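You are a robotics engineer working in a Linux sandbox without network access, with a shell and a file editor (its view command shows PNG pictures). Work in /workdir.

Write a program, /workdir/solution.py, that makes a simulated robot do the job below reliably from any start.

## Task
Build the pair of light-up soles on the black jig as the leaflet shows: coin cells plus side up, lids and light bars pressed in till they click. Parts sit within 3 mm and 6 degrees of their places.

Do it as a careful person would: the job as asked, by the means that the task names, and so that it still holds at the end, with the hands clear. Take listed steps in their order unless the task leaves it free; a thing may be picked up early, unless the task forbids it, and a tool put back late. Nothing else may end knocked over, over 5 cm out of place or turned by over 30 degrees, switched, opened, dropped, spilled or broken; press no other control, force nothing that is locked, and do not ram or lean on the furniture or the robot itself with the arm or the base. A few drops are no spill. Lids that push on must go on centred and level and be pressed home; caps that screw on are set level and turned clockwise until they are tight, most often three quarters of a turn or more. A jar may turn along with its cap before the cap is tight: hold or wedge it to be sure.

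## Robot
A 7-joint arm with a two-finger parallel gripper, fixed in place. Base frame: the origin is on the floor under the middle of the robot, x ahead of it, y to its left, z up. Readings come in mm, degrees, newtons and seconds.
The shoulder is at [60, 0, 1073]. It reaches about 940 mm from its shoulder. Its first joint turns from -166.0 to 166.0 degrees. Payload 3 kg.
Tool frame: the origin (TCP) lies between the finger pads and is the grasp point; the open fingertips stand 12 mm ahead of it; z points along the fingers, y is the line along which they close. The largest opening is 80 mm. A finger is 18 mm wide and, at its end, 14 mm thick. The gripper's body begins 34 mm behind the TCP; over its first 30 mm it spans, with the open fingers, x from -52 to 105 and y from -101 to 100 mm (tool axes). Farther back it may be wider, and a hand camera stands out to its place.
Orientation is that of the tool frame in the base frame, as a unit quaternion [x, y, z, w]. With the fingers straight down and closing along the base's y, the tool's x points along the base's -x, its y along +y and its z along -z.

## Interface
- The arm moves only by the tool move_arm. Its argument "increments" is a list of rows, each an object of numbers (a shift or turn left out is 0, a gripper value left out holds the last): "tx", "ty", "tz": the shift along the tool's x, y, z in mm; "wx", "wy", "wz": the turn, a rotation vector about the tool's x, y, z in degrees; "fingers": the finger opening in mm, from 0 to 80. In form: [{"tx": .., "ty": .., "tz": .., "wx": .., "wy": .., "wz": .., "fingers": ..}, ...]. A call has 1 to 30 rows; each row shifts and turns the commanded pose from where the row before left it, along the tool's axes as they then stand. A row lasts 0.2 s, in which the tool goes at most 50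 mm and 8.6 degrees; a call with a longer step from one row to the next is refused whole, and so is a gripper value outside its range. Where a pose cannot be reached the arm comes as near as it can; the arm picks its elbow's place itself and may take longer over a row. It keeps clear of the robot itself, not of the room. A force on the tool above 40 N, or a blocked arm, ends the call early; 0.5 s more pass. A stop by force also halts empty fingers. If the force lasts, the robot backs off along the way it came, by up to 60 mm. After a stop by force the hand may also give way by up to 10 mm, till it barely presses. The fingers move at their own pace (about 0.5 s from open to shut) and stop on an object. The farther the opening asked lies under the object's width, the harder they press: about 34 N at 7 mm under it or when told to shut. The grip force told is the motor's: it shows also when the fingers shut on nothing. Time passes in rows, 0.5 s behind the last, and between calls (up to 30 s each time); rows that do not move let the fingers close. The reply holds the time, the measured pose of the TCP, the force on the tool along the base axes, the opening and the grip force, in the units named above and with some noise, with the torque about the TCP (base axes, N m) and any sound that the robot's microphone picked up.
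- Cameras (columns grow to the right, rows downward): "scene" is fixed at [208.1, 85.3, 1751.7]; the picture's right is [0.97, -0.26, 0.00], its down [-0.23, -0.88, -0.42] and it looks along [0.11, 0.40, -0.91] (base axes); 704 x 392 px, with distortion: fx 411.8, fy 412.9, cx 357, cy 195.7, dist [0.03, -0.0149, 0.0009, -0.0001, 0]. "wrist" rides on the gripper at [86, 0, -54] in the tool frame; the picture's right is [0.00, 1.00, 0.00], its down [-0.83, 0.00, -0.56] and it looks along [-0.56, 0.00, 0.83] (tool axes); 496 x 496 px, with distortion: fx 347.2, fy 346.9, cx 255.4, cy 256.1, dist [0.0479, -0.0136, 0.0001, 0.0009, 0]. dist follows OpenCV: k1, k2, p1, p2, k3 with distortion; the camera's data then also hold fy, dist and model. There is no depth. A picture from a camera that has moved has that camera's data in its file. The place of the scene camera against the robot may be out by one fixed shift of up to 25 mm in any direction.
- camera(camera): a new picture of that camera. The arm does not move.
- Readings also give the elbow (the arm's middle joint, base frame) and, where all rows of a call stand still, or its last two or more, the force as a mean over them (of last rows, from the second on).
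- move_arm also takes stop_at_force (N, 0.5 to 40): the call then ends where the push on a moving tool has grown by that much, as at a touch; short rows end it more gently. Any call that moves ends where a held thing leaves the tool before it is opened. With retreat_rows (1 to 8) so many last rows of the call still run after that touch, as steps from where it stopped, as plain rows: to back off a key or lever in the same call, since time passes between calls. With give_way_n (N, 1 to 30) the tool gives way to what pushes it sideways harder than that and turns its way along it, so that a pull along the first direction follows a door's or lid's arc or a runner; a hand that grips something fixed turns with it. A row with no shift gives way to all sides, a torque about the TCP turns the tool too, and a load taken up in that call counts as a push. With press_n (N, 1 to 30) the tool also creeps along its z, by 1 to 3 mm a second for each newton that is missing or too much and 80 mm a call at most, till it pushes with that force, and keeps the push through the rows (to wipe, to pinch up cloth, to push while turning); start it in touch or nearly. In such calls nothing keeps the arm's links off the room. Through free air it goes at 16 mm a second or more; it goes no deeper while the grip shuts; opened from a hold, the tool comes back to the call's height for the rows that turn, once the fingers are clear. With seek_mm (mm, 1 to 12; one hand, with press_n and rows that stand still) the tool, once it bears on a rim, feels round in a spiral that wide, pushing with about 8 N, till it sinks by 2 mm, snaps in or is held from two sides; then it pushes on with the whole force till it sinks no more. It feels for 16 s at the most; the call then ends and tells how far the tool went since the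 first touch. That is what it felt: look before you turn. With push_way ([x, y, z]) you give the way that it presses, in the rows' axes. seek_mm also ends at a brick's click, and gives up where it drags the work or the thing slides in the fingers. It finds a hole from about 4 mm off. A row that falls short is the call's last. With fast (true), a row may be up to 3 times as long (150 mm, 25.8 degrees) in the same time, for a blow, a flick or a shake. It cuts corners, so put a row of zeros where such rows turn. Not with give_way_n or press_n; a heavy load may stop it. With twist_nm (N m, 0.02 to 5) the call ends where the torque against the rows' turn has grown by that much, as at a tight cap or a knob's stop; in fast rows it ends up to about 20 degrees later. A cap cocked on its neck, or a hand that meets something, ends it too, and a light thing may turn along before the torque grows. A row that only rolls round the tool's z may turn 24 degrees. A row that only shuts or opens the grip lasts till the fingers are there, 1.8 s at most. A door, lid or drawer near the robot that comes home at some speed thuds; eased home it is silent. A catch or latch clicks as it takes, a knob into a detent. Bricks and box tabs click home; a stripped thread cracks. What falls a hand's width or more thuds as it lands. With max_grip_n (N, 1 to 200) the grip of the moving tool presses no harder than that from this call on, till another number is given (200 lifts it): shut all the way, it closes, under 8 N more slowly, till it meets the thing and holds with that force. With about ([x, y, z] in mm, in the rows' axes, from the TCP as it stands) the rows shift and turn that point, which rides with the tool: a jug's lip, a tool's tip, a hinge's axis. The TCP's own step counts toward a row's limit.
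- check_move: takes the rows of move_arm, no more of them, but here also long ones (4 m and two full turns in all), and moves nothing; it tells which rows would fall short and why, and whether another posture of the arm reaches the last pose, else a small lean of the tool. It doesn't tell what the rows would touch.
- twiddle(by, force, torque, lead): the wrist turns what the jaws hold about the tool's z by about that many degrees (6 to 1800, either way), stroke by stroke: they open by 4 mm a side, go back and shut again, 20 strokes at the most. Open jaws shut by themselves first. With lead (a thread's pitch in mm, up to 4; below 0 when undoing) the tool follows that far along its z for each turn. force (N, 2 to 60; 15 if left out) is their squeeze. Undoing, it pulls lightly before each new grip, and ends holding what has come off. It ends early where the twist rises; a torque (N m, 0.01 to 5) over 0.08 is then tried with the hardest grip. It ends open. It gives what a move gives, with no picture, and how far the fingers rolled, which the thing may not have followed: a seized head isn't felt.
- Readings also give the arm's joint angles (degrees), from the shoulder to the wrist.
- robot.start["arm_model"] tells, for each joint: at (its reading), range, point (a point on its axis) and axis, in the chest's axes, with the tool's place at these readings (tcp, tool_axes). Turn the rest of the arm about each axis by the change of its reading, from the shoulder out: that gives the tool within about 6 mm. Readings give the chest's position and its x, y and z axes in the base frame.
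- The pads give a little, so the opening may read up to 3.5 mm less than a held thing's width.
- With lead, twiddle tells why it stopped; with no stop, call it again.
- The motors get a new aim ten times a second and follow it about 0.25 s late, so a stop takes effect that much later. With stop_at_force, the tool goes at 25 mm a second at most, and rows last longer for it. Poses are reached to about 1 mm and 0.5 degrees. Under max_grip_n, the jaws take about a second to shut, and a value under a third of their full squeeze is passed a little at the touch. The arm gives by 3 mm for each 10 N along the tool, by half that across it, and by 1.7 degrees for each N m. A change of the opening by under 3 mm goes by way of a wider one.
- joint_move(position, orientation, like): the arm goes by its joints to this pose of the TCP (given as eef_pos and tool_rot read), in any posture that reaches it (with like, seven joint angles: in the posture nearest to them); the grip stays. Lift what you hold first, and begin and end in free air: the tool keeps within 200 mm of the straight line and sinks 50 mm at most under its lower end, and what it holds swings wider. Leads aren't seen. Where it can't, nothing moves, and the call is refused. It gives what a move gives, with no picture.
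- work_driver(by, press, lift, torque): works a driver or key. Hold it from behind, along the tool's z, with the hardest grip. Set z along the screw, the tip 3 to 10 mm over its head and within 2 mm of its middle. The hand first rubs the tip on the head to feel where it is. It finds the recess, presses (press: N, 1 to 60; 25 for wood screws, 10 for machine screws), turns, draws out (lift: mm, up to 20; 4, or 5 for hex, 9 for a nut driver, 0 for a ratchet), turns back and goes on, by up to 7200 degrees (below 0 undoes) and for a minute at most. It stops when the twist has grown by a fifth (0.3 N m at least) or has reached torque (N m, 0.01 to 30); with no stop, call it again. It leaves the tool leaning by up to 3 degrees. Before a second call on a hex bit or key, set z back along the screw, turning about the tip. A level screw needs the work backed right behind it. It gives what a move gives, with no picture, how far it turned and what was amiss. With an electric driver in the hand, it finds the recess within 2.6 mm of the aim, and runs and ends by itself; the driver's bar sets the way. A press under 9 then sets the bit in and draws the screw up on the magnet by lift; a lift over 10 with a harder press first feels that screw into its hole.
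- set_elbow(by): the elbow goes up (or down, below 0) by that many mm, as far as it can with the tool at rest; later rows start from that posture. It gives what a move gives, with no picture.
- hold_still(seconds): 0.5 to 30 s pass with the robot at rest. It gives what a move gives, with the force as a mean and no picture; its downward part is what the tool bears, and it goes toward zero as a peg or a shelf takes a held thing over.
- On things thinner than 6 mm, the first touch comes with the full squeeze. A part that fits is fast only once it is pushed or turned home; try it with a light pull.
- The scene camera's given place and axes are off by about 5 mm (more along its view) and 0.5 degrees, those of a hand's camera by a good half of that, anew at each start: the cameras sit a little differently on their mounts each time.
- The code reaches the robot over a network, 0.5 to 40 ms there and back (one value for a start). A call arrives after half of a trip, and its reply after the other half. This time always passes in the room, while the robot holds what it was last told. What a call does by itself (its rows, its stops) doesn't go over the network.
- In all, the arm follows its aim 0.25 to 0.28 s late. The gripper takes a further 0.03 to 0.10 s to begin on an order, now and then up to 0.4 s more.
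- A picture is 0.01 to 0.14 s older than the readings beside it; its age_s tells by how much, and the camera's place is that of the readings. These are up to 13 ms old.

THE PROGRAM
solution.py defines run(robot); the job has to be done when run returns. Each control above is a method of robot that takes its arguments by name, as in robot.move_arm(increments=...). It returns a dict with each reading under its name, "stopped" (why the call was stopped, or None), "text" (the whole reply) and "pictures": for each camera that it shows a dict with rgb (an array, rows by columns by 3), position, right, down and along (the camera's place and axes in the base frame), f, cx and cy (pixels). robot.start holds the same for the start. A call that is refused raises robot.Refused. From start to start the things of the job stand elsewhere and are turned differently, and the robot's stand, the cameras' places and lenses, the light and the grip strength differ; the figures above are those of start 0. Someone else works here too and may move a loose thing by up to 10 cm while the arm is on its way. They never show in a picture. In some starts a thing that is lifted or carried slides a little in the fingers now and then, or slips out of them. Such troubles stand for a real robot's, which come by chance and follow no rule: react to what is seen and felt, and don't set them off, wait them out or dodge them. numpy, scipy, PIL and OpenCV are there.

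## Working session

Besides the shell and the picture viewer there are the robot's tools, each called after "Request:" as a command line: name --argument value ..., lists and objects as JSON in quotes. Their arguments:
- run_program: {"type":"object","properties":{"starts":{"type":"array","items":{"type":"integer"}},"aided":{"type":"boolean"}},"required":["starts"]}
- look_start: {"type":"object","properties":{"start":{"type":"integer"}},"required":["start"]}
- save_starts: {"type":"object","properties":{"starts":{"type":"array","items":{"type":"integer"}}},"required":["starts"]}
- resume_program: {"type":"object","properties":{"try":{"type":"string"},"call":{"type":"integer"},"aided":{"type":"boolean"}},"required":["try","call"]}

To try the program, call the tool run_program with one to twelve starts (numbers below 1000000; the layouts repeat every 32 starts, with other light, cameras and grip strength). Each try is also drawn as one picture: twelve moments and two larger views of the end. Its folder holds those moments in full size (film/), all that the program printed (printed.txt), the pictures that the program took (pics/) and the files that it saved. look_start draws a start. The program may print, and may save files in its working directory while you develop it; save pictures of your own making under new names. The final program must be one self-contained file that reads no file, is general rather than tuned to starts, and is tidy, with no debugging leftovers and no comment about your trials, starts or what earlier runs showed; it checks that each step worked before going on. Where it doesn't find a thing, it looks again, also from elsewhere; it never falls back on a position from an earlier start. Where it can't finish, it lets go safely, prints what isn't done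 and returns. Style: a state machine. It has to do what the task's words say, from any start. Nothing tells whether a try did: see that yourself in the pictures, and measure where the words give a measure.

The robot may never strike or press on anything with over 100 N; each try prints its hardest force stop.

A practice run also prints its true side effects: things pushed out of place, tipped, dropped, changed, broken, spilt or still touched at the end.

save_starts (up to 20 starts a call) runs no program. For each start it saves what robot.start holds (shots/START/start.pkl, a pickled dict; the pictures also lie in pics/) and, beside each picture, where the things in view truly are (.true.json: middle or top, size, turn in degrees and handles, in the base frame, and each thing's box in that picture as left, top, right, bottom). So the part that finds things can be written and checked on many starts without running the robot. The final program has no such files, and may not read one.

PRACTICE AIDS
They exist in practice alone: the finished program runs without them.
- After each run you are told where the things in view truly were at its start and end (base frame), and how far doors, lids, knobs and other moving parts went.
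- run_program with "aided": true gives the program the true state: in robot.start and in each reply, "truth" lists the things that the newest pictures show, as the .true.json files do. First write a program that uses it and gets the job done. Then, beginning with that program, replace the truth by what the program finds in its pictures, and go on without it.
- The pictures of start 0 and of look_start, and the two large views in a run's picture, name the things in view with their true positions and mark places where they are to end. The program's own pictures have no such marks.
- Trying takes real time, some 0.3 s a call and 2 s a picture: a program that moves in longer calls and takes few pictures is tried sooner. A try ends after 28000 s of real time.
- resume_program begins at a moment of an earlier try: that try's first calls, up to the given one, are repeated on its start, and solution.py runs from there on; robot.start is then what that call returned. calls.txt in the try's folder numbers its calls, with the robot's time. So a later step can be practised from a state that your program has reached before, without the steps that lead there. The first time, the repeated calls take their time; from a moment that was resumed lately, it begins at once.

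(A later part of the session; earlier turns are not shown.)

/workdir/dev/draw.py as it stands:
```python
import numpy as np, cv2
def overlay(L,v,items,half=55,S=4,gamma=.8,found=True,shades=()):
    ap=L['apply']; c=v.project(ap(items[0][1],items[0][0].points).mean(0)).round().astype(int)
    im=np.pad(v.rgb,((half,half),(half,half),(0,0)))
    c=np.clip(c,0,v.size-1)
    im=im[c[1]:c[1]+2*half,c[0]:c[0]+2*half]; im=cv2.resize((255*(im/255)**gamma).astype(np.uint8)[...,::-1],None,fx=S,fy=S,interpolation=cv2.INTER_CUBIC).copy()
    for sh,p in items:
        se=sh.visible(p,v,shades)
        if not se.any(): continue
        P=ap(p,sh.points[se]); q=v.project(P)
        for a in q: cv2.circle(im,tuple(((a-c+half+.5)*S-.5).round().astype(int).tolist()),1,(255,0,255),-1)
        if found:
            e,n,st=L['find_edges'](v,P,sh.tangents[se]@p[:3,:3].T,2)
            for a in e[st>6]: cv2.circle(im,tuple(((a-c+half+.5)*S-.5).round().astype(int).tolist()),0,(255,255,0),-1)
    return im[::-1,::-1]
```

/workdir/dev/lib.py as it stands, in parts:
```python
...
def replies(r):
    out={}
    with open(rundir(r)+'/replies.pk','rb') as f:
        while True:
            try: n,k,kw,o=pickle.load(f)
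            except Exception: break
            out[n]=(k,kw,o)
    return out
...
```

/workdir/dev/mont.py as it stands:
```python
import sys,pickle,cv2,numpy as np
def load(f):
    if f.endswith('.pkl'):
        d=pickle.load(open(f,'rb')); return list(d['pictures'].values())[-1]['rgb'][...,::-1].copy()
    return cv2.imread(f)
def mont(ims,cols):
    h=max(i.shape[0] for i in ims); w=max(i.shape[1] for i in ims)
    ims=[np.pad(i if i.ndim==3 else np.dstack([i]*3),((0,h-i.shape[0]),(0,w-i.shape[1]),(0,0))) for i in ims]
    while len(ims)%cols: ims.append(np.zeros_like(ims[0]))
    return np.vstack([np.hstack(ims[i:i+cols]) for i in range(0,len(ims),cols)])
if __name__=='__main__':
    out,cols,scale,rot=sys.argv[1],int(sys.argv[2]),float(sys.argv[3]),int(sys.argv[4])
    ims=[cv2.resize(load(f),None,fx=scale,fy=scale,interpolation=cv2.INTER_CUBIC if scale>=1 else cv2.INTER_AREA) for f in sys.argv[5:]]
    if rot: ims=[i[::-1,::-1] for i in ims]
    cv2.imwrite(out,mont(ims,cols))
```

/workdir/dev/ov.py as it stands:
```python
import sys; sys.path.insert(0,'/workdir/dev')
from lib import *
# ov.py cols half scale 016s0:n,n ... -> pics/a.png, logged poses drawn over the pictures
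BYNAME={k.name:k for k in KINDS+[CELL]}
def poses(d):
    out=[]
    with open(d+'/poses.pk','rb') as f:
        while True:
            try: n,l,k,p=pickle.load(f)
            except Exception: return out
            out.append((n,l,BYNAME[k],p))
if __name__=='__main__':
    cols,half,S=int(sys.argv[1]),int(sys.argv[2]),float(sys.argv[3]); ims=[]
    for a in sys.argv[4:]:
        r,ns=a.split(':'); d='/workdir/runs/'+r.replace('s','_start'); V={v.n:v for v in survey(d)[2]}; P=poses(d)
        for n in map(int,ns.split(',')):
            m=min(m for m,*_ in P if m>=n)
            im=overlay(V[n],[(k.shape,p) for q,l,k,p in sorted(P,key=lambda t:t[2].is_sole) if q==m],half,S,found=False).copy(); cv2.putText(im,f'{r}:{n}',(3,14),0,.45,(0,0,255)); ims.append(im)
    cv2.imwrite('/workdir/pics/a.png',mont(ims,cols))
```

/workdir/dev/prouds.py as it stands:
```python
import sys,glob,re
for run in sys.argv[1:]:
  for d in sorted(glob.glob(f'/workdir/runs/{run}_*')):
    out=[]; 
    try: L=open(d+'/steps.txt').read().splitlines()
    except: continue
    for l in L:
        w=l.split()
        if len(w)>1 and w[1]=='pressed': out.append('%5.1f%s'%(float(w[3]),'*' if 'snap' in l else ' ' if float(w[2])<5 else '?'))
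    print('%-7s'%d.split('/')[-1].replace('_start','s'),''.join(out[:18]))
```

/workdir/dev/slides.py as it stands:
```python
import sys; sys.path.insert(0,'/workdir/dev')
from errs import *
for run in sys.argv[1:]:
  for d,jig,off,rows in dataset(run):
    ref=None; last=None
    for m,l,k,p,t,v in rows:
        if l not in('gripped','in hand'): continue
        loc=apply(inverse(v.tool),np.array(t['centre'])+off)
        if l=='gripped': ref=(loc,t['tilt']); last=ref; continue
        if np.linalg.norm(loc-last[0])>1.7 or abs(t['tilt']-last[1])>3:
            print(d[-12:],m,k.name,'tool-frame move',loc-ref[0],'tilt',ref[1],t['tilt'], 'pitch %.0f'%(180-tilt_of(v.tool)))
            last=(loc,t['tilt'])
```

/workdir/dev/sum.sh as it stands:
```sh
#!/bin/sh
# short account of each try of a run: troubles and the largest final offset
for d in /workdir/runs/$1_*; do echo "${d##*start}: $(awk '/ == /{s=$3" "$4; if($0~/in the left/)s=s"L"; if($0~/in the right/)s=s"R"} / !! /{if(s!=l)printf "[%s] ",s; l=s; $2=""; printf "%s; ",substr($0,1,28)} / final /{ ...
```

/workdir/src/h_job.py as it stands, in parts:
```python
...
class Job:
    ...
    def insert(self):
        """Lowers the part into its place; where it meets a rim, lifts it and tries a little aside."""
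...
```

Request:
run_program --starts '[94,106,128,129,130,131,132,133]' --aided true

```text
start 94: the program ran to its end; ended at 504 s after 403 calls; force stops 0; side effects: none; picture: runs/021_start94/film.png
truly, at the start (base frame, mm): left trainer sole middle [316.0, 591.0, 751.0], turned -39.0 degrees; battery case middle [332.0, 315.0, 748.0], turned -111.0 degrees; coin cell middle [295.0, 705.0, 759.0], turned -73.0 degrees; forefoot pad middle [244.0, 431.0, 746.0], turned 65.0 degrees; right trainer sole middle [588.0, 342.0, 751.0], turned -49.0 degrees; battery case middle [143.0, 497.0, 748.0], turned 130.0 degrees; coin cell middle [694.0, 322.0, 759.0], turned -33.0 degrees; forefoot pad middle [615.0, 232.0, 746.0], turned -36.0 degrees; light bar middle [311.0, 390.0, 746.0], turned 41.0 degrees; light bar middle [352.0, 246.0, 746.0], turned -167.0 degrees; battery lid middle [138.0, 592.0, 744.0], turned 103.0 degrees; light bar middle [302.0, 282.0, 746.0], turned -126.0 degrees; light bar middle [253.0, 336.0, 746.0], turned 173.0 degrees; battery lid middle [436.0, 194.0, 744.0], turned 88.0 degrees; small top block middle [43.0, 603.0, 757.0], turned -42.0 degrees; medium top block middle [-11.0, 660.0, 758.0], turned -47.0 degrees
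truly, at the end (base frame, mm): left trainer sole middle [413.0, 495.0, 761.0], turned -45.0 degrees; battery case middle [371.0, 454.0, 767.0], turned 135.0 degrees; forefoot pad middle [447.0, 526.0, 772.0], turned 16.0 degrees; right trainer sole middle [486.0, 421.0, 761.0], turned -46.0 degrees; battery case middle [444.0, 379.0, 767.0], turned 134.0 degrees; forefoot pad middle [517.0, 453.0, 772.0], turned -37.0 degrees; light bar middle [397.0, 502.0, 771.0], turned -45.0 degrees; light bar middle [469.0, 428.0, 771.0], turned 135.0 degrees; battery lid middle [444.0, 379.0, 775.0], turned 134.0 degrees; light bar middle [492.0, 404.0, 771.0], turned 133.0 degrees; light bar middle [420.0, 478.0, 771.0], turned 135.0 degrees; battery lid middle [371.0, 454.0, 775.0], turned 135.0 degrees; light-up sole leaflet middle [656.0, 629.0, 873.0], turned -47.0 degrees; parts board middle [694.0, 322.0, 748.0], turned -33.0 degrees; medium heel part middle [205.0, 763.0, 770.0], turned -42.0 degrees; large top block middle [113.0, 673.0, 759.0], turned -43.0 degrees
left sole: it is not where it was
Both soles are built.

start 106: the program ran to its end; ended at 528 s after 440 calls; force stops 0; side effects: none; picture: runs/021_start106/film.png
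truly, at the start (base frame, mm): left trainer sole middle [327.0, 673.0, 751.0], turned -48.0 degrees; battery case middle [139.0, 681.0, 748.0], turned -28.0 degrees; coin cell middle [311.0, 785.0, 759.0], turned -30.0 degrees; forefoot pad middle [231.0, 460.0, 746.0], turned -25.0 degrees; right trainer sole middle [541.0, 286.0, 751.0], turned 43.0 degrees; battery case middle [649.0, 431.0, 748.0], turned -41.0 degrees; coin cell middle [605.0, 350.0, 759.0], turned -45.0 degrees; forefoot pad middle [737.0, 421.0, 746.0], turned -121.0 degrees; light bar middle [314.0, 406.0, 746.0], turned 13.0 degrees; light bar middle [231.0, 747.0, 746.0], turned -90.0 degrees; battery lid middle [150.0, 532.0, 744.0], turned 110.0 degrees; light bar middle [402.0, 365.0, 746.0], turned -124.0 degrees; light bar middle [536.0, 199.0, 746.0], turned -125.0 degrees; battery lid middle [466.0, 248.0, 744.0], turned -164.0 degrees
truly, at the end (base frame, mm): left trainer sole middle [414.0, 565.0, 761.0], turned -45.0 degrees; battery case middle [372.0, 523.0, 767.0], turned -45.0 degrees; forefoot pad middle [447.0, 596.0, 772.0], turned -73.0 degrees; right trainer sole middle [486.0, 491.0, 761.0], turned -45.0 degrees; battery case middle [445.0, 449.0, 767.0], turned -45.0 degrees; forefoot pad middle [517.0, 524.0, 772.0], turned -27.0 degrees; light bar middle [397.0, 571.0, 771.0], turned -45.0 degrees; light bar middle [421.0, 548.0, 771.0], turned 135.0 degrees; battery lid middle [372.0, 523.0, 775.0], turned 135.0 degrees; light bar middle [493.0, 475.0, 771.0], turned 135.0 degrees; light bar middle [470.0, 498.0, 771.0], turned -45.0 degrees; battery lid middle [445.0, 449.0, 775.0], turned 135.0 degrees; light-up sole leaflet middle [621.0, 707.0, 873.0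], turned -39.0 degrees; parts board middle [605.0, 350.0, 748.0], turned -45.0 degrees; parts board middle [311.0, 785.0, 748.0], turned -30.0 degrees; medium heel part middle [205.0, 834.0, 770.0], turned -42.0 degrees
battery lid in the right sole: it slipped from the fingers
Both soles are built.

start 128: the program ran to its end; ended at 500 s after 402 calls; force stops 0; side effects: none; picture: runs/021_start128/film.png
truly, at the start (base frame, mm): left trainer sole middle [246.0, 597.0, 751.0], turned -44.0 degrees; battery case middle [362.0, 218.0, 748.0], turned 87.0 degrees; coin cell middle [158.0, 631.0, 759.0], turned -20.0 degrees; forefoot pad middle [235.0, 811.0, 746.0], turned -134.0 degrees; right trainer sole middle [506.0, 325.0, 751.0], turned -50.0 degrees; battery case middle [317.0, 288.0, 748.0], turned 125.0 degrees; coin cell middle [606.0, 299.0, 759.0], turned -59.0 degrees; forefoot pad middle [540.0, 193.0, 746.0], turned -95.0 degrees; light bar middle [112.0, 562.0, 746.0], turned -144.0 degrees; light bar middle [125.0, 483.0, 746.0], turned 100.0 degrees; battery lid middle [26.0, 531.0, 744.0], turned -19.0 degrees; light bar middle [431.0, 185.0, 746.0], turned -47.0 degrees; light bar middle [312.0, 190.0, 746.0], turned -167.0 degrees; battery lid middle [426.0, 119.0, 744.0], turned -143.0 degrees; parts board middle [606.0, 299.0, 748.0], turned -59.0 degrees
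truly, at the end (base frame, mm): left trainer sole middle [343.0, 494.0, 761.0], turned -45.0 degrees; battery case middle [373.0, 381.0, 767.0], turned 134.0 degrees; forefoot pad middle [376.0, 525.0, 772.0], turned 157.0 degrees; right trainer sole middle [415.0, 421.0, 761.0], turned -46.0 degrees; battery case middle [302.0, 453.0, 767.0], turned 135.0 degrees; forefoot pad middle [447.0, 453.0, 772.0], turned -19.0 degrees; light bar middle [326.0, 501.0, 771.0], turned 135.0 degrees; light bar middle [350.0, 478.0, 771.0], turned -45.0 degrees; battery lid middle [302.0, 453.0, 775.0], turned 135.0 degrees; light bar middle [422.0, 405.0, 771.0], turned -46.0 degrees; light bar middle [399.0, 429.0, 771.0], turned 133.0 degrees; battery lid middle [373.0, 381.0, 775.0], turned 134.0 degrees; light-up sole leaflet middle [610.0, 581.0, 873.0], turned -48.0 degrees; parts board middle [158.0, 631.0, 748.0], turned -20.0 degrees; medium heel part middle [134.0, 763.0, 770.0], turned -42.0 degrees; large top block middle [42.0, 673.0, 759.0], turned -43.0 degrees
forefoot pad in the left sole: it is not where it was
Both soles are built.

start 129: the program ran to its end; ended at 547 s after 430 calls; force stops 0; side effects: none; picture: runs/021_start129/film.png
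truly, at the start (base frame, mm): left trainer sole middle [391.0, 717.0, 751.0], turned 121.0 degrees; battery case middle [232.0, 728.0, 748.0], turned -17.0 degrees; coin cell middle [300.0, 772.0, 759.0], turned -54.0 degrees; forefoot pad middle [134.0, 658.0, 746.0], turned -37.0 degrees; right trainer sole middle [641.0, 438.0, 751.0], turned -47.0 degrees; battery case middle [512.0, 317.0, 748.0], turned -25.0 degrees; coin cell middle [750.0, 421.0, 759.0], turned -38.0 degrees; forefoot pad middle [662.0, 341.0, 746.0], turned 70.0 degrees; light bar middle [314.0, 504.0, 746.0], turned -152.0 degrees; light bar middle [450.0, 373.0, 746.0], turned 127.0 degrees; battery lid middle [229.0, 647.0, 744.0], turned 148.0 degrees; light bar middle [589.0, 267.0, 746.0], turned 34.0 degrees; light bar middle [406.0, 419.0, 746.0], turned 130.0 degrees; battery lid middle [540.0, 228.0, 744.0], turned 169.0 degrees
truly, at the end (base frame, mm): left trainer sole middle [447.0, 601.0, 761.0], turned -45.0 degrees; battery case middle [406.0, 560.0, 767.0], turned -45.0 degrees; forefoot pad middle [554.0, 560.0, 772.0], turned -128.0 degrees; right trainer sole middle [522.0, 527.0, 761.0], turned -46.0 degrees; battery case middle [480.0, 486.0, 767.0], turned -47.0 degrees; forefoot pad middle [480.0, 631.0, 772.0], turned 64.0 degrees; light bar middle [431.0, 608.0, 771.0], turned 136.0 degrees; light bar middle [506.0, 534.0, 771.0], turned 134.0 degrees; battery lid middle [406.0, 560.0, 775.0], turned 135.0 degrees; light bar middle [528.0, 510.0, 771.0], turned -46.0 degrees; light bar middle [454.0, 584.0, 771.0], turned 134.0 degrees; battery lid middle [480.0, 486.0, 775.0], turned 134.0 degrees; light-up sole leaflet middle [683.0, 726.0, 873.0],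 turned -44.0 degrees; parts board middle [300.0, 772.0, 748.0], turned -54.0 degrees; parts board middle [750.0, 421.0, 748.0], turned -38.0 degrees; medium heel part middle [240.0, 870.0, 770.0], turned -42.0 degrees
left sole: it slipped from the fingers
Both soles are built.

start 130: the program ran to its end; ended at 558 s after 433 calls; force stops 0; side effects: none; picture: runs/021_start130/film.png
truly, at the start (base frame, mm): left trainer sole middle [278.0, 757.0, 751.0], turned -36.0 degrees; battery case middle [205.0, 565.0, 748.0], turned 64.0 degrees; coin cell middle [193.0, 834.0, 759.0], turned -14.0 degrees; forefoot pad middle [249.0, 501.0, 746.0], turned 130.0 degrees; right trainer sole middle [559.0, 526.0, 751.0], turned -49.0 degrees; battery case middle [423.0, 411.0, 748.0], turned 64.0 degrees; coin cell middle [670.0, 486.0, 759.0], turned -44.0 degrees; forefoot pad middle [607.0, 421.0, 746.0], turned 63.0 degrees; light bar middle [132.0, 642.0, 746.0], turned -173.0 degrees; light bar middle [332.0, 430.0, 746.0], turned 173.0 degrees; battery lid middle [87.0, 724.0, 744.0], turned -67.0 degrees; light bar middle [465.0, 372.0, 746.0], turned 108.0 degrees; light bar middle [540.0, 368.0, 746.0], turned -146.0 degrees; battery lid middle [493.0, 309.0, 744.0], turned 159.0 degrees
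truly, at the end (base frame, mm): left trainer sole middle [378.0, 670.0, 761.0], turned -45.0 degrees; battery case middle [337.0, 629.0, 767.0], turned -45.0 degrees; forefoot pad middle [411.0, 701.0, 772.0], turned 90.0 degrees; right trainer sole middle [451.0, 597.0, 761.0], turned -45.0 degrees; battery case middle [410.0, 556.0, 767.0], turned -45.0 degrees; forefoot pad middle [482.0, 630.0, 772.0], turned 46.0 degrees; light bar middle [362.0, 677.0, 771.0], turned 135.0 degrees; light bar middle [385.0, 654.0, 771.0], turned 135.0 degrees; battery lid middle [337.0, 629.0, 775.0], turned -45.0 degrees; light bar middle [458.0, 581.0, 771.0], turned 135.0 degrees; light bar middle [435.0, 604.0, 771.0], turned 135.0 degrees; battery lid middle [410.0, 556.0, 775.0], turned 135.0 degrees; light-up sole leaflet middle [616.0, 764.0, 873.0], turned -46.0 degrees; parts board middle [670.0, 486.0, 748.0], turned -44.0 degrees; parts board middle [193.0, 834.0, 748.0], turned -14.0 degrees; medium heel part middle [170.0, 940.0, 770.0], turned -42.0 degrees
blue light bar in the left sole: it is not where it was
Both soles are built.

start 131: the program ran to its end; ended at 499 s after 418 calls; force stops 0; side effects: none; picture: runs/021_start131/film.png
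truly, at the start (base frame, mm): left trainer sole middle [325.0, 742.0, 751.0], turned -44.0 degrees; coin cell middle [239.0, 773.0, 759.0], turned -66.0 degrees; forefoot pad middle [110.0, 694.0, 746.0], turned -49.0 degrees; right trainer sole middle [600.0, 503.0, 751.0], turned -27.0 degrees; battery case middle [542.0, 369.0, 748.0], turned 81.0 degrees; coin cell middle [693.0, 441.0, 759.0], turned -49.0 degrees; forefoot pad middle [467.0, 400.0, 746.0], turned 150.0 degrees; light bar middle [242.0, 653.0, 746.0], turned 59.0 degrees; light bar middle [274.0, 552.0, 746.0], turned 76.0 degrees; battery lid middle [358.0, 468.0, 744.0], turned -104.0 degrees; light bar middle [596.0, 335.0, 746.0], turned -45.0 degrees; light bar middle [470.0, 315.0, 746.0], turned 129.0 degrees; battery lid middle [388.0, 362.0, 744.0], turned 73.0 degrees; parts board middle [693.0, 441.0, 748.0], turned -49.0 degrees
truly, at the end (base frame, mm): left trainer sole middle [414.0, 635.0, 761.0], turned -45.0 degrees; battery case middle [372.0, 594.0, 767.0], turned -45.0 degrees; forefoot pad middle [517.0, 595.0, 772.0], turned -103.0 degrees; right trainer sole middle [486.0, 562.0, 761.0], turned -45.0 degrees; forefoot pad middle [446.0, 667.0, 772.0], turned 132.0 degrees; light bar middle [397.0, 642.0, 771.0], turned -44.0 degrees; light bar middle [420.0, 619.0, 771.0], turned -45.0 degrees; battery lid middle [372.0, 594.0, 775.0], turned 135.0 degrees; light bar middle [493.0, 546.0, 771.0], turned -44.0 degrees; light bar middle [470.0, 569.0, 771.0], turned 135.0 degrees; battery lid middle [445.0, 521.0, 775.0], turned 135.0 degrees; light-up sole leaflet middle [623.0, 846.0, 873.0], turned -50.0 degrees; parts board middle [693.0, 441.0, 748.0], turned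 -49.0 degrees; medium heel part middle [205.0, 905.0, 770.0], turned -42.0 degrees; large top block middle [113.0, 814.0, 759.0], turned -43.0 degrees
forefoot pad in the right sole: the fingers did not get it
Both soles are built.

start 132: the program ran to its end; ended at 486 s after 403 calls; force stops 0; side effects: none; picture: runs/021_start132/film.png
truly, at the start (base frame, mm): left trainer sole middle [559.0, 272.0, 751.0], turned 70.0 degrees; battery case middle [449.0, 99.0, 748.0], turned 99.0 degrees; coin cell middle [731.0, 300.0, 759.0], turned -79.0 degrees; forefoot pad middle [691.0, 417.0, 746.0], turned 95.0 degrees; right trainer sole middle [716.0, -71.0, 751.0], turned 81.0 degrees; battery case middle [515.0, -123.0, 748.0], turned 170.0 degrees; coin cell middle [614.0, -170.0, 759.0], turned -67.0 degrees; forefoot pad middle [864.0, -137.0, 746.0], turned 134.0 degrees; light bar middle [465.0, 411.0, 746.0], turned -173.0 degrees; light bar middle [505.0, 387.0, 746.0], turned 168.0 degrees; battery lid middle [623.0, 426.0, 744.0], turned -74.0 degrees; light bar middle [421.0, 156.0, 746.0], turned 42.0 degrees; light bar middle [439.0, -114.0, 746.0], turned -3.0 degrees; battery lid middle [439.0, -8.0, 744.0], turned 6.0 degrees; small top block middle [457.0, 496.0, 757.0], turned -87.0 degrees; large top block middle [555.0, 496.0, 759.0], turned -88.0 degrees
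truly, at the end (base frame, mm): left trainer sole middle [641.0, 157.0, 761.0], turned -90.0 degrees; battery case middle [583.0, 156.0, 767.0], turned 90.0 degrees; forefoot pad middle [687.0, 155.0, 772.0], turned -10.0 degrees; right trainer sole middle [640.0, 53.0, 761.0], turned -90.0 degrees; battery case middle [582.0, 54.0, 767.0], turned 89.0 degrees; forefoot pad middle [686.0, 55.0, 772.0], turned 105.0 degrees; light bar middle [634.0, 37.0, 771.0], turned 90.0 degrees; light bar middle [635.0, 140.0, 771.0], turned 90.0 degrees; battery lid middle [582.0, 54.0, 775.0], turned -91.0 degrees; light bar middle [635.0, 173.0, 771.0], turned -90.0 degrees; light bar middle [634.0, 70.0, 771.0], turned -90.0 degrees; battery lid middle [583.0, 156.0, 775.0], turned -90.0 degrees; parts board middle [731.0, 300.0, 748.0], turned -79.0 degrees; light-up sole leaflet middle [934.0, 167.0, 873.0], turned -90.0 degrees; parts board middle [614.0, -170.0, 748.0], turned -67.0 degrees; medium heel part middle [685.0, 495.0, 770.0], turned -87.0 degrees
Both soles are built.

start 133: the program ran to its end; ended at 476 s after 404 calls; force stops 0; side effects: none; picture: runs/021_start133/film.png
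truly, at the start (base frame, mm): left trainer sole middle [576.0, 371.0, 751.0], turned 89.0 degrees; battery case middle [428.0, 262.0, 748.0], turned 173.0 degrees; coin cell middle [739.0, 423.0, 759.0], turned -117.0 degrees; forefoot pad middle [456.0, 461.0, 746.0], turned 9.0 degrees; right trainer sole middle [678.0, 18.0, 751.0], turned -91.0 degrees; battery case middle [483.0, 10.0, 748.0], turned -156.0 degrees; coin cell middle [680.0, -60.0, 759.0], turned -83.0 degrees; forefoot pad middle [550.0, -65.0, 746.0], turned -125.0 degrees; light bar middle [550.0, 519.0, 746.0], turned -101.0 degrees; light bar middle [673.0, 514.0, 746.0], turned -54.0 degrees; battery lid middle [497.0, 150.0, 744.0], turned 112.0 degrees; light bar middle [485.0, 282.0, 746.0], turned -25.0 degrees; light bar middle [447.0, 179.0, 746.0], turned 154.0 degrees; battery lid middle [480.0, 79.0, 744.0], turned -127.0 degrees
truly, at the end (base frame, mm): left trainer sole middle [641.0, 257.0, 761.0], turned -90.0 degrees; battery case middle [583.0, 257.0, 767.0], turned 90.0 degrees; forefoot pad middle [687.0, 256.0, 772.0], turned -64.0 degrees; right trainer sole middle [641.0, 154.0, 761.0], turned -90.0 degrees; battery case middle [582.0, 154.0, 767.0], turned -90.0 degrees; forefoot pad middle [687.0, 154.0, 772.0], turned -132.0 degrees; light bar middle [635.0, 137.0, 771.0], turned -90.0 degrees; light bar middle [635.0, 170.0, 771.0], turned -90.0 degrees; battery lid middle [583.0, 257.0, 775.0], turned 90.0 degrees; light bar middle [635.0, 274.0, 771.0], turned -89.0 degrees; light bar middle [635.0, 241.0, 771.0], turned 90.0 degrees; battery lid middle [582.0, 154.0, 775.0], turned -90.0 degrees; parts board middle [739.0, 423.0, 748.0], turned -117.0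 degrees; light-up sole leaflet middle [920.0, 318.0, 873.0], turned -82.0 degrees; parts board middle [680.0, -60.0, 748.0], turned -83.0 degrees; medium heel part middle [685.0, 595.0, 770.0], turned -87.0 degrees
right sole: it is not where it was
Both soles are built.
```

```bash
cd /workdir; cp -r src src021; sh dev/sum.sh 021 | cut -c1-400; python dev/prouds.py 021; grep -h "slid" runs/021*/steps.txt; grep -h " at \[" runs/0{17,18,19,21}*/steps.txt | tr -d '[]' | awk '$5<-1.5 || $3>1.5 || $3<-1.5 || $4>1.5 || $4<-1.5'; grep -E "^(29[5-9]) " runs/019_start89/log.txt | cut -c1-520
```

```text
106: [battery lidR] 238  it slipped from the fin; [red lightL] 299  hop; max 1.1
128: [battery caseR] 122  slid battery case [0.4 ; [battery lidR] 221  slid battery lid [-0.4 ; [blue lightL] 296  hop; [forefoot padL] 338  it is not where it was; max 1.0
129: 34  short 15; 46  short 15; [left sole] 69  it slipped from the fing; [battery lidR] 257  slid battery lid [-0.1 ; max 2.1
130: 35  short 15; [battery caseL] 118  slid battery case [0.2 ; [coin cellL] 168  slid coin cell [-2.2 0.; 168  set down [237.0 574.8 7; [blue lightL] 324  it is not where it was; max 0.9
131: [battery lidL] 205  hop; [forefoot padL] 346  slid forefoot pad [1.4 ; [forefoot padR] 373  the fingers did not get; max 1.0
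132: max 0.7
133: [left sole] 53  hop; [right sole] 69  it is not where it was; max 0.9
94: 35  short 15; [left sole] 49  it is not where it was; max 1.8
021s106  -0.3   0.1   0.1   0.1   0.1   0.2   0.3* -0.0* -0.1* -0.4* -0.1* -0.2* -0.1   0.1 
021s128  -0.2   0.0   0.2   0.2   0.1  -0.0   0.1* -0.1* -0.3* -0.1* -0.2* -0.1*  0.1   0.1 
021s129   0.2   0.1   0.2   0.4   0.4  -0.1  -0.1*  0.2* -0.0* -0.1* -0.2* -0.2*  0.3   0.1 
021s130  -0.1   0.1   0.1  -0.0   0.0  -0.0   0.3*  0.1* -0.0* -0.4* -0.3* -0.0*  0.1   0.1 
021s131  -0.1   0.0   0.2  -0.0   0.2   0.2  -0.1*  0.1* -0.2*  0.0* -0.2* -0.2*  0.2   0.1 
021s132  -0.2   0.1   0.3   0.2   0.0  -0.1   0.0*  0.1* -0.2* -0.1* -0.2* -0.2*  0.2   0.5 
021s133  -0.1  -0.2   0.1   0.1   0.1  -0.1  -0.1* -0.1* -0.3* -0.1*  0.1* -0.1*  0.1   0.3 
021s94   -0.0  -0.2   0.3   0.2   0.1  -0.0   0.2* -0.0* -0.2* -0.2* -0.2* -0.3*  0.1   0.1 
122 !! slid battery case [0.4 -0.0 2.9] [-0.1 1.1 -0.2]
221 !! slid battery lid [-0.4 0.0 3.5] [0.3 -0.3 -0.0]
257 !! slid battery lid [-0.1 -0.0 3.0] [0.0 -1.1 0.0]
118 !! slid battery case [0.2 -0.0 2.1] [-0.2 1.7 0.2]
168 !! slid coin cell [-2.2 0.0 -4.2] [0.4 9.4 -0.0]
346 !! slid forefoot pad [1.4 -0.3 -2.7] [-3.3 2.0 0.0]
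428 at -22.8 1.6 -38.4
517 at -34.9 -18.7 -45.1
543 at 15.0 -21.9 -68.0
564 at -1.2 -0.7 -2.9
591 at -8.0 20.2 -68.0
617 at 10.8 -17.0 -49.7
643 at 1.0 -0.7 -1.6
688 at -12.2 27.8 -21.9
733 at 40.6 18.5 -45.1
778 at 25.4 -23.7 -36.5
823 at -18.7 39.4 -31.1
868 at 43.4 -24.7 -26.2
360 at -0.2 0.6 -1.7
298 at 0.1 -0.2 -5.4
466 at -0.1 0.8 -5.0
528 at 0.0 0.1 -4.0
590 at 0.0 0.1 -4.4
653 at -0.3 -0.6 -4.3
715 at 0.2 -0.5 -3.6
777 at 0.2 0.0 -4.4
857 at -0.6 0.4 -4.4
295 move_arm 5 {'give_way_n': 12.0} t: 360.0 | eef_pos: [438.2, 349.2, 783.3] | tool_rot: [0.98, -0.197, -0.001, 0.0] | contact_force: [-0.6, -0.5, 0.8] | moment: [0.06, 0.01, 0.0] | opening: 19.1 | finger_force: 0.0 | joint angles: [19.5, 28.3, 20.1, 132.0, -24.5, 23.1, -97.1]
296 move_arm 6 {'give_way_n': 12.0, 'stop_at_force': 4.0} t: 361.7 | eef_pos: [437.8, 349.3, 762.4] | tool_rot: [0.98, -0.197, -0.001, 0.0] | contact_force: [-0.4, 0.0, 0.0] | moment: [0.01, -0.05, 0.01] | opening: 19.1 | finger_force: 0.1 | joint angles: [21.2, 31.4, 18.0, 131.0, -26.6, 21.0, -95.5]
297 move_arm 3 {'give_way_n': 12.0, 'stop_at_force': 4.0} t: 362.6 | eef_pos: [437.9, 349.4, 762.4] | tool_rot: [0.98, -0.197, -0.001, 0.0] | contact_force: [0.4, -0.5, 0.3] | moment: [-0.02, -0.02, -0.04] | opening: 19.1 | finger_force: 0.1 | joint angles: [21.1, 31.4, 18.0, 131.0, -26.6, 21.0, -95.5] | stopped in row 2: the force on the tool changed by as much as was asked; the commanded pose now lies on the row's line, as far along as the tool got
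298 move_arm 1 {'give_way_n': 12.0, 'stop_at_force': 4.0} t: 363.4 | eef_pos: [437.9, 349.4, 762.6] | tool_rot: [0.98, -0.197, -0.001, 0.0] | contact_force: [0.7, 0.1, 0.2] | moment: [0.04, -0.03, -0.02] | opening: 19.1 | finger_force: 0.1 | joint angles: [21.1, 31.4, 18.1, 131.0, -26.7, 21.0, -95.5] | stopped in row 1: the force on the tool changed by as much as was asked; the commanded pose now lies on the row's line, as far along as the tool got
299 move_arm 2 {} t: 364.5 | eef_pos: [437.9, 349.5, 762.5] | tool_rot: [0.98, -0.197, -0.001, 0.0] | contact_force: [1.2, 0.8, 0.3] | mean force: [0.17, 0.22, 0.29] | moment: [-0.01, 0.0, 0.01] | opening: 7.7 | finger_force: 35.1 | joint angles: [21.1, 31.4, 18.1, 131.0, -26.7, 21.0, -95.5]
```

```bash
cd /workdir && awk '$1>=156 && $1<=205' runs/021_start130/steps.txt | cut -c1-150; awk '$1>=334 && $1<=380' runs/021_start131/steps.txt | cut -c1-150; cat dev/t_stock.py; python dev/slides.py 021
```

```text
157 pressed 4.00 -0.02 
158 == coin cell in the left sole [193.1 833.1 756.9] pitch 28.00 twist 23.75 width 20
160 track coin cell 0.98 [0.0 0.7] -0.00
163 at [0.6 -0.6 -0.6]
165 gripped coin cell 18.20 0.72 [-3.3 0.0 1.9]
168 !! slid coin cell [-2.2 0.0 -4.2] [0.4 9.4 -0.0]
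168 !! set down [237.0 574.8 755.0] 49.25
178 sighting 0.49 [-71.9 -151.6 1.9]
178 examined 0.91 [-71.8 -151.5 2.8] 175.31
178 found [-72.0 -151.4 1.6] 0.00
178 == coin cell in the left sole [256.2 576.9 740.3] pitch 0.00 twist 16.53 width 20
180 track coin cell 0.95 [-0.0 -0.5] 0.00
184 at [0.6 0.3 -0.3]
186 gripped coin cell 18.30 0.77 [-1.2 -0.0 0.0]
189 in hand coin cell [0.0 -0.0 0.0] [0.0 -0.0 0.0]
189 track left sole 0.85 [-0.1 0.0] -0.01
191 in hand coin cell [-0.0 -0.0 0.0] [0.0 0.0 0.0]
191 track left sole 0.71 [0.1 -0.2] 0.03
193 down [0.1 -0.0 4.0] left 0.47 False [0.5 0.2 -0.8] 
197 track left sole 0.92 [0.0 0.2] -0.03
197 track coin cell 1.00 [0.4 0.3] 0.00
200 pressed 4.00 0.03 
201 == coin cell in the right sole [670.5 485.8 756.6] pitch 0.02 twist 19.26 width 20
203 track coin cell 0.78 [0.1 -0.0] -0.00
335 pressed 12.00 -0.24 snap
336 == forefoot pad in the left sole [466.5 399.9 740.1] pitch 0.01 twist 18.83 width 38
338 track forefoot pad 0.95 [0.3 0.3] 0.00
341 at [0.1 0.2 -0.1]
343 gripped forefoot pad 36.40 0.43 [-0.3 0.0 0.2]
346 !! slid forefoot pad [1.4 -0.3 -2.7] [-3.3 2.0 0.0]
348 in hand forefoot pad [0.0 -0.0 -0.0] [0.0 0.0 0.0]
348 track left sole 0.80 [0.1 0.7] 0.14
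350 in hand forefoot pad [0.0 0.0 0.0] [-0.0 -0.0 -0.0]
350 track left sole 0.68 [-0.2 -0.4] 0.10
358 down [0.0 -0.7 5.2] left -0.52 False [0.1 -0.3 -0.1] 
362 track left sole 0.94 [0.2 0.1] -0.16
362 track forefoot pad 0.99 [-0.7 0.1] -0.00
365 pressed 4.00 0.24 
366 == forefoot pad in the right sole [109.6 694.7 740.2] pitch 4.00 twist 48.51 width 38
368 track forefoot pad 0.87 [0.3 -0.3] 0.00
371 at [-0.3 0.0 0.3]
373 !! the fingers did not get it
380 sighting 0.98 [-244.8 -221.4 5.9]
import sys; sys.path.insert(0,'dev')
from lib import *
for d in sys.argv[1:]:
    arm,jig,vs=survey(d)
    n=int([l for l in open(d+'/steps.txt') if 'stock' in l][0].split()[0]) if os.path.exists(d+'/steps.txt') else 10**6
    vs=[v for v in vs if v.n<=n]
    v=vs[0]; ring=apply(jig,lifted(np.vstack([rectangle(s,s,step=4)[0] for s in (252,272,292)]),-10)); tt=np.median(v.colours(v.project(ring[v.sees(ring)]),v.tint),0)
    for v in vs: v.sort_colours(tt)
    room=Room(arm,jig); views=[v for v in vs if v.eye[2]>room.table+240]
    print(d[5:],end=' '); T=truth(int(d.split('start')[1]))
    for kind in KINDS:
        t0=time.time(); out=[]
        for score,rough in spots(kind,views,room.jig.pose,520,12):
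            sh=colour_share("table", apply(rough, lifted(kind.outline * (1 + 20 / kind.size[:2]), 0)), views)
            ok=any(np.hypot(*(rough[:2,3]-t['centre'][:2]))<12 and (kind.name.split()[-1] in t['name'] or (kind is BOARD and 'cell' in t['name'])) for t in T)
            if sh<.45 and not ok: continue
            pose,sup=pin_down(kind,views,rough)
            if (ok and (sup<.8 or score<.6 or sh<.7) and not (kind.period==360 and sup<.8)) or (not ok and sup>.5): out.append(f'{"T" if ok else "F"}{score:.2f}/{sup:.2f}/{sh:.2f}')
        if out: print('  ',kind.name,*out,end=';')
    print()
021_start106 158 coin cell tool-frame move [-0.66  0.74  0.45] tilt 4 0 pitch 16
021_start106 397 forefoot pad tool-frame move [ 0.05  0.59 -0.28] tilt 4 0 pitch 5
021_start128 124 battery case tool-frame move [0.44 0.07 3.22] tilt 0 1 pitch 1
021_start128 223 battery lid tool-frame move [-0.5  -0.67  3.77] tilt 0 0 pitch 0
021_start128 385 forefoot pad tool-frame move [-0.34  0.3   0.56] tilt 6 2 pitch 4
021_start129 259 battery lid tool-frame move [-0.66 -0.86  3.28] tilt 0 0 pitch 1
021_start129 410 forefoot pad tool-frame move [ 0.55 -1.69  0.31] tilt 0 1 pitch 9
021_start130 120 battery case tool-frame move [ 0.14 -0.33  2.47] tilt 0 1 pitch 2
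021_start130 392 forefoot pad tool-frame move [-0.36  0.19 -0.46] tilt 5 1 pitch 4
021_start132 76 right sole tool-frame move [-1.69  0.16  0.31] tilt 0 0 pitch 0
021_start132 203 battery lid tool-frame move [ 1.36 -1.03  0.25] tilt 0 0 pitch 0
021_start132 364 forefoot pad tool-frame move [ 1.55  0.49 -0.57] tilt 0 0 pitch 0
/021_start94 182 coin cell tool-frame move [0.8  0.19 0.48] tilt 4 0 pitch 4
```

```bash
cd /workdir && python dev/ov.py 4 80 2 021s130:160,165,168,186 021s131:343,346 && python dev/t_stock.py runs/021_start{94,129,130} && python - <<'E'
import sys; sys.path.insert(0,'dev')
from lib import *
R=replies('runs/021_start130')
for n in (160,165,168,174,176,178,180,186,197):
    print(n,[(t['centre'],t['tilt']) for t in R[n][2]['truth'] if 'cell' in t['name']])
E
grep -h "gripped forefoot" runs/021*/steps.txt; grep -h "gripped coin" -B3 runs/021*/steps.txt | grep -E "==|gripped" | cut -c1-120
```

```text
021_start94    parts board T0.82/0.78/1.00;   red light bar T0.74/0.58/1.00;   blue light bar T0.49/0.66/1.00;
021_start129 
021_start130    battery lid T0.91/0.76/1.00;   red light bar T0.73/0.75/1.00;   blue light bar T0.74/0.75/1.00 T0.62/0.73/1.00;   forefoot pad F0.30/0.59/1.00;
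160 [([193.0, 834.0, 759.0], 0), ([670.0, 486.0, 759.0], 0)]
165 [([193.0, 835.0, 761.0], 8), ([670.0, 486.0, 759.0], 0)]
168 [([336.0, 626.0, 794.0], 10), ([670.0, 486.0, 759.0], 0)]
174 [([256.0, 577.0, 742.0], 0), ([670.0, 486.0, 759.0], 0)]
176 [([256.0, 577.0, 742.0], 0), ([670.0, 486.0, 759.0], 0)]
178 [([256.0, 577.0, 742.0], 0), ([670.0, 486.0, 759.0], 0)]
180 [([256.0, 577.0, 742.0], 0), ([670.0, 486.0, 759.0], 0)]
186 [([256.0, 578.0, 742.0], 0), ([670.0, 486.0, 759.0], 0)]
197 [([337.0, 628.0, 772.0], 0), ([670.0, 486.0, 759.0], 0)]
392 gripped forefoot pad 36.20 0.60 [-1.6 -0.0 0.0]
420 gripped forefoot pad 35.50 0.99 [-0.5 -0.0 0.3]
359 gripped forefoot pad 36.00 0.89 [-0.9 -0.0 0.0]
382 gripped forefoot pad 36.30 0.78 [-0.5 0.0 -0.5]
383 gripped forefoot pad 36.10 0.89 [-0.8 -0.0 0.3]
405 gripped forefoot pad 35.70 0.99 [-0.3 0.0 0.2]
389 gripped forefoot pad 36.20 0.75 [-1.9 -0.0 -0.2]
413 gripped forefoot pad 35.80 0.96 [0.0 0.0 0.0]
343 gripped forefoot pad 36.40 0.43 [-0.3 0.0 0.2]
393 gripped forefoot pad 36.10 0.85 [-0.7 0.0 0.1]
361 gripped forefoot pad 36.00 0.97 [-0.1 0.0 0.5]
383 gripped forefoot pad 35.00 0.92 [0.1 0.0 -0.0]
356 gripped forefoot pad 36.00 0.97 [-0.6 0.0 -0.1]
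382 gripped forefoot pad 36.40 0.59 [-1.8 0.0 0.3]
362 gripped forefoot pad 35.60 0.99 [-0.5 0.0 -0.2]
384 gripped forefoot pad 36.10 0.83 [0.4 0.0 0.1]
146 == coin cell in the left sole [310.9 785.0 757.2] pitch 16.00 twist 20.54 width 20
153 gripped coin cell 18.50 1.00 [-0.3 -0.0 0.0]
174 == coin cell in the right sole [605.7 349.8 756.8] pitch 0.03 twist -51.47 width 20
182 gripped coin cell 18.20 0.96 [0.1 -0.0 -0.1]
137 == coin cell in the left sole [158.0 630.2 756.8] pitch 0.03 twist 33.10 width 20
144 gripped coin cell 18.50 0.98 [-0.5 -0.0 0.1]
159 == coin cell in the right sole [606.5 298.5 756.8] pitch 0.04 twist 25.91 width 20
166 gripped coin cell 18.40 1.00 [0.2 -0.0 0.3]
164 == coin cell in the left sole [300.0 771.9 756.5] pitch 8.00 twist 16.27 width 20
172 gripped coin cell 18.20 0.92 [0.5 -0.0 0.2]
187 == coin cell in the right sole [749.8 421.3 756.2] pitch 8.00 twist 14.58 width 20
195 gripped coin cell 18.30 1.00 [-0.7 -0.0 -0.4]
158 == coin cell in the left sole [193.1 833.1 756.9] pitch 28.00 twist 23.75 width 20
165 gripped coin cell 18.20 0.72 [-3.3 0.0 1.9]
178 == coin cell in the left sole [256.2 576.9 740.3] pitch 0.00 twist 16.53 width 20
186 gripped coin cell 18.30 0.77 [-1.2 -0.0 0.0]
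201 == coin cell in the right sole [670.5 485.8 756.6] pitch 0.02 twist 19.26 width 20
211 gripped coin cell 18.40 1.00 [-0.2 -0.0 0.0]
143 == coin cell in the left sole [238.3 773.3 756.8] pitch 4.00 twist 25.94 width 20
150 gripped coin cell 18.60 0.88 [-0.2 0.0 -0.4]
166 == coin cell in the right sole [692.0 440.4 757.3] pitch 0.01 twist 19.44 width 20
174 gripped coin cell 18.60 0.92 [-0.1 0.0 -0.9]
139 == coin cell in the left sole [730.7 299.9 756.7] pitch 0.02 twist 16.35 width 20
147 gripped coin cell 18.60 0.96 [-1.2 -0.0 -0.4]
166 == coin cell in the right sole [613.9 -170.9 757.0] pitch 0.00 twist 26.51 width 20
173 gripped coin cell 18.50 1.00 [0.1 0.0 -0.5]
154 == coin cell in the left sole [738.9 423.3 757.1] pitch 4.00 twist 16.47 width 20
162 gripped coin cell 18.80 0.98 [-0.1 0.0 -0.2]
177 == coin cell in the right sole [680.6 -59.5 757.1] pitch 0.00 twist 20.63 width 20
184 gripped coin cell 18.40 1.00 [-0.6 0.0 -0.2]
170 == coin cell in the left sole [295.0 705.0 756.8] pitch 0.02 twist 38.84 width 20
177 gripped coin cell 18.60 0.98 [-0.7 0.0 -0.8]
193 == coin cell in the right sole [694.4 321.4 757.1] pitch 0.00 twist 24.98 width 20
200 gripped coin cell 18.50 1.00 [-0.4 0.0 0.1]
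```

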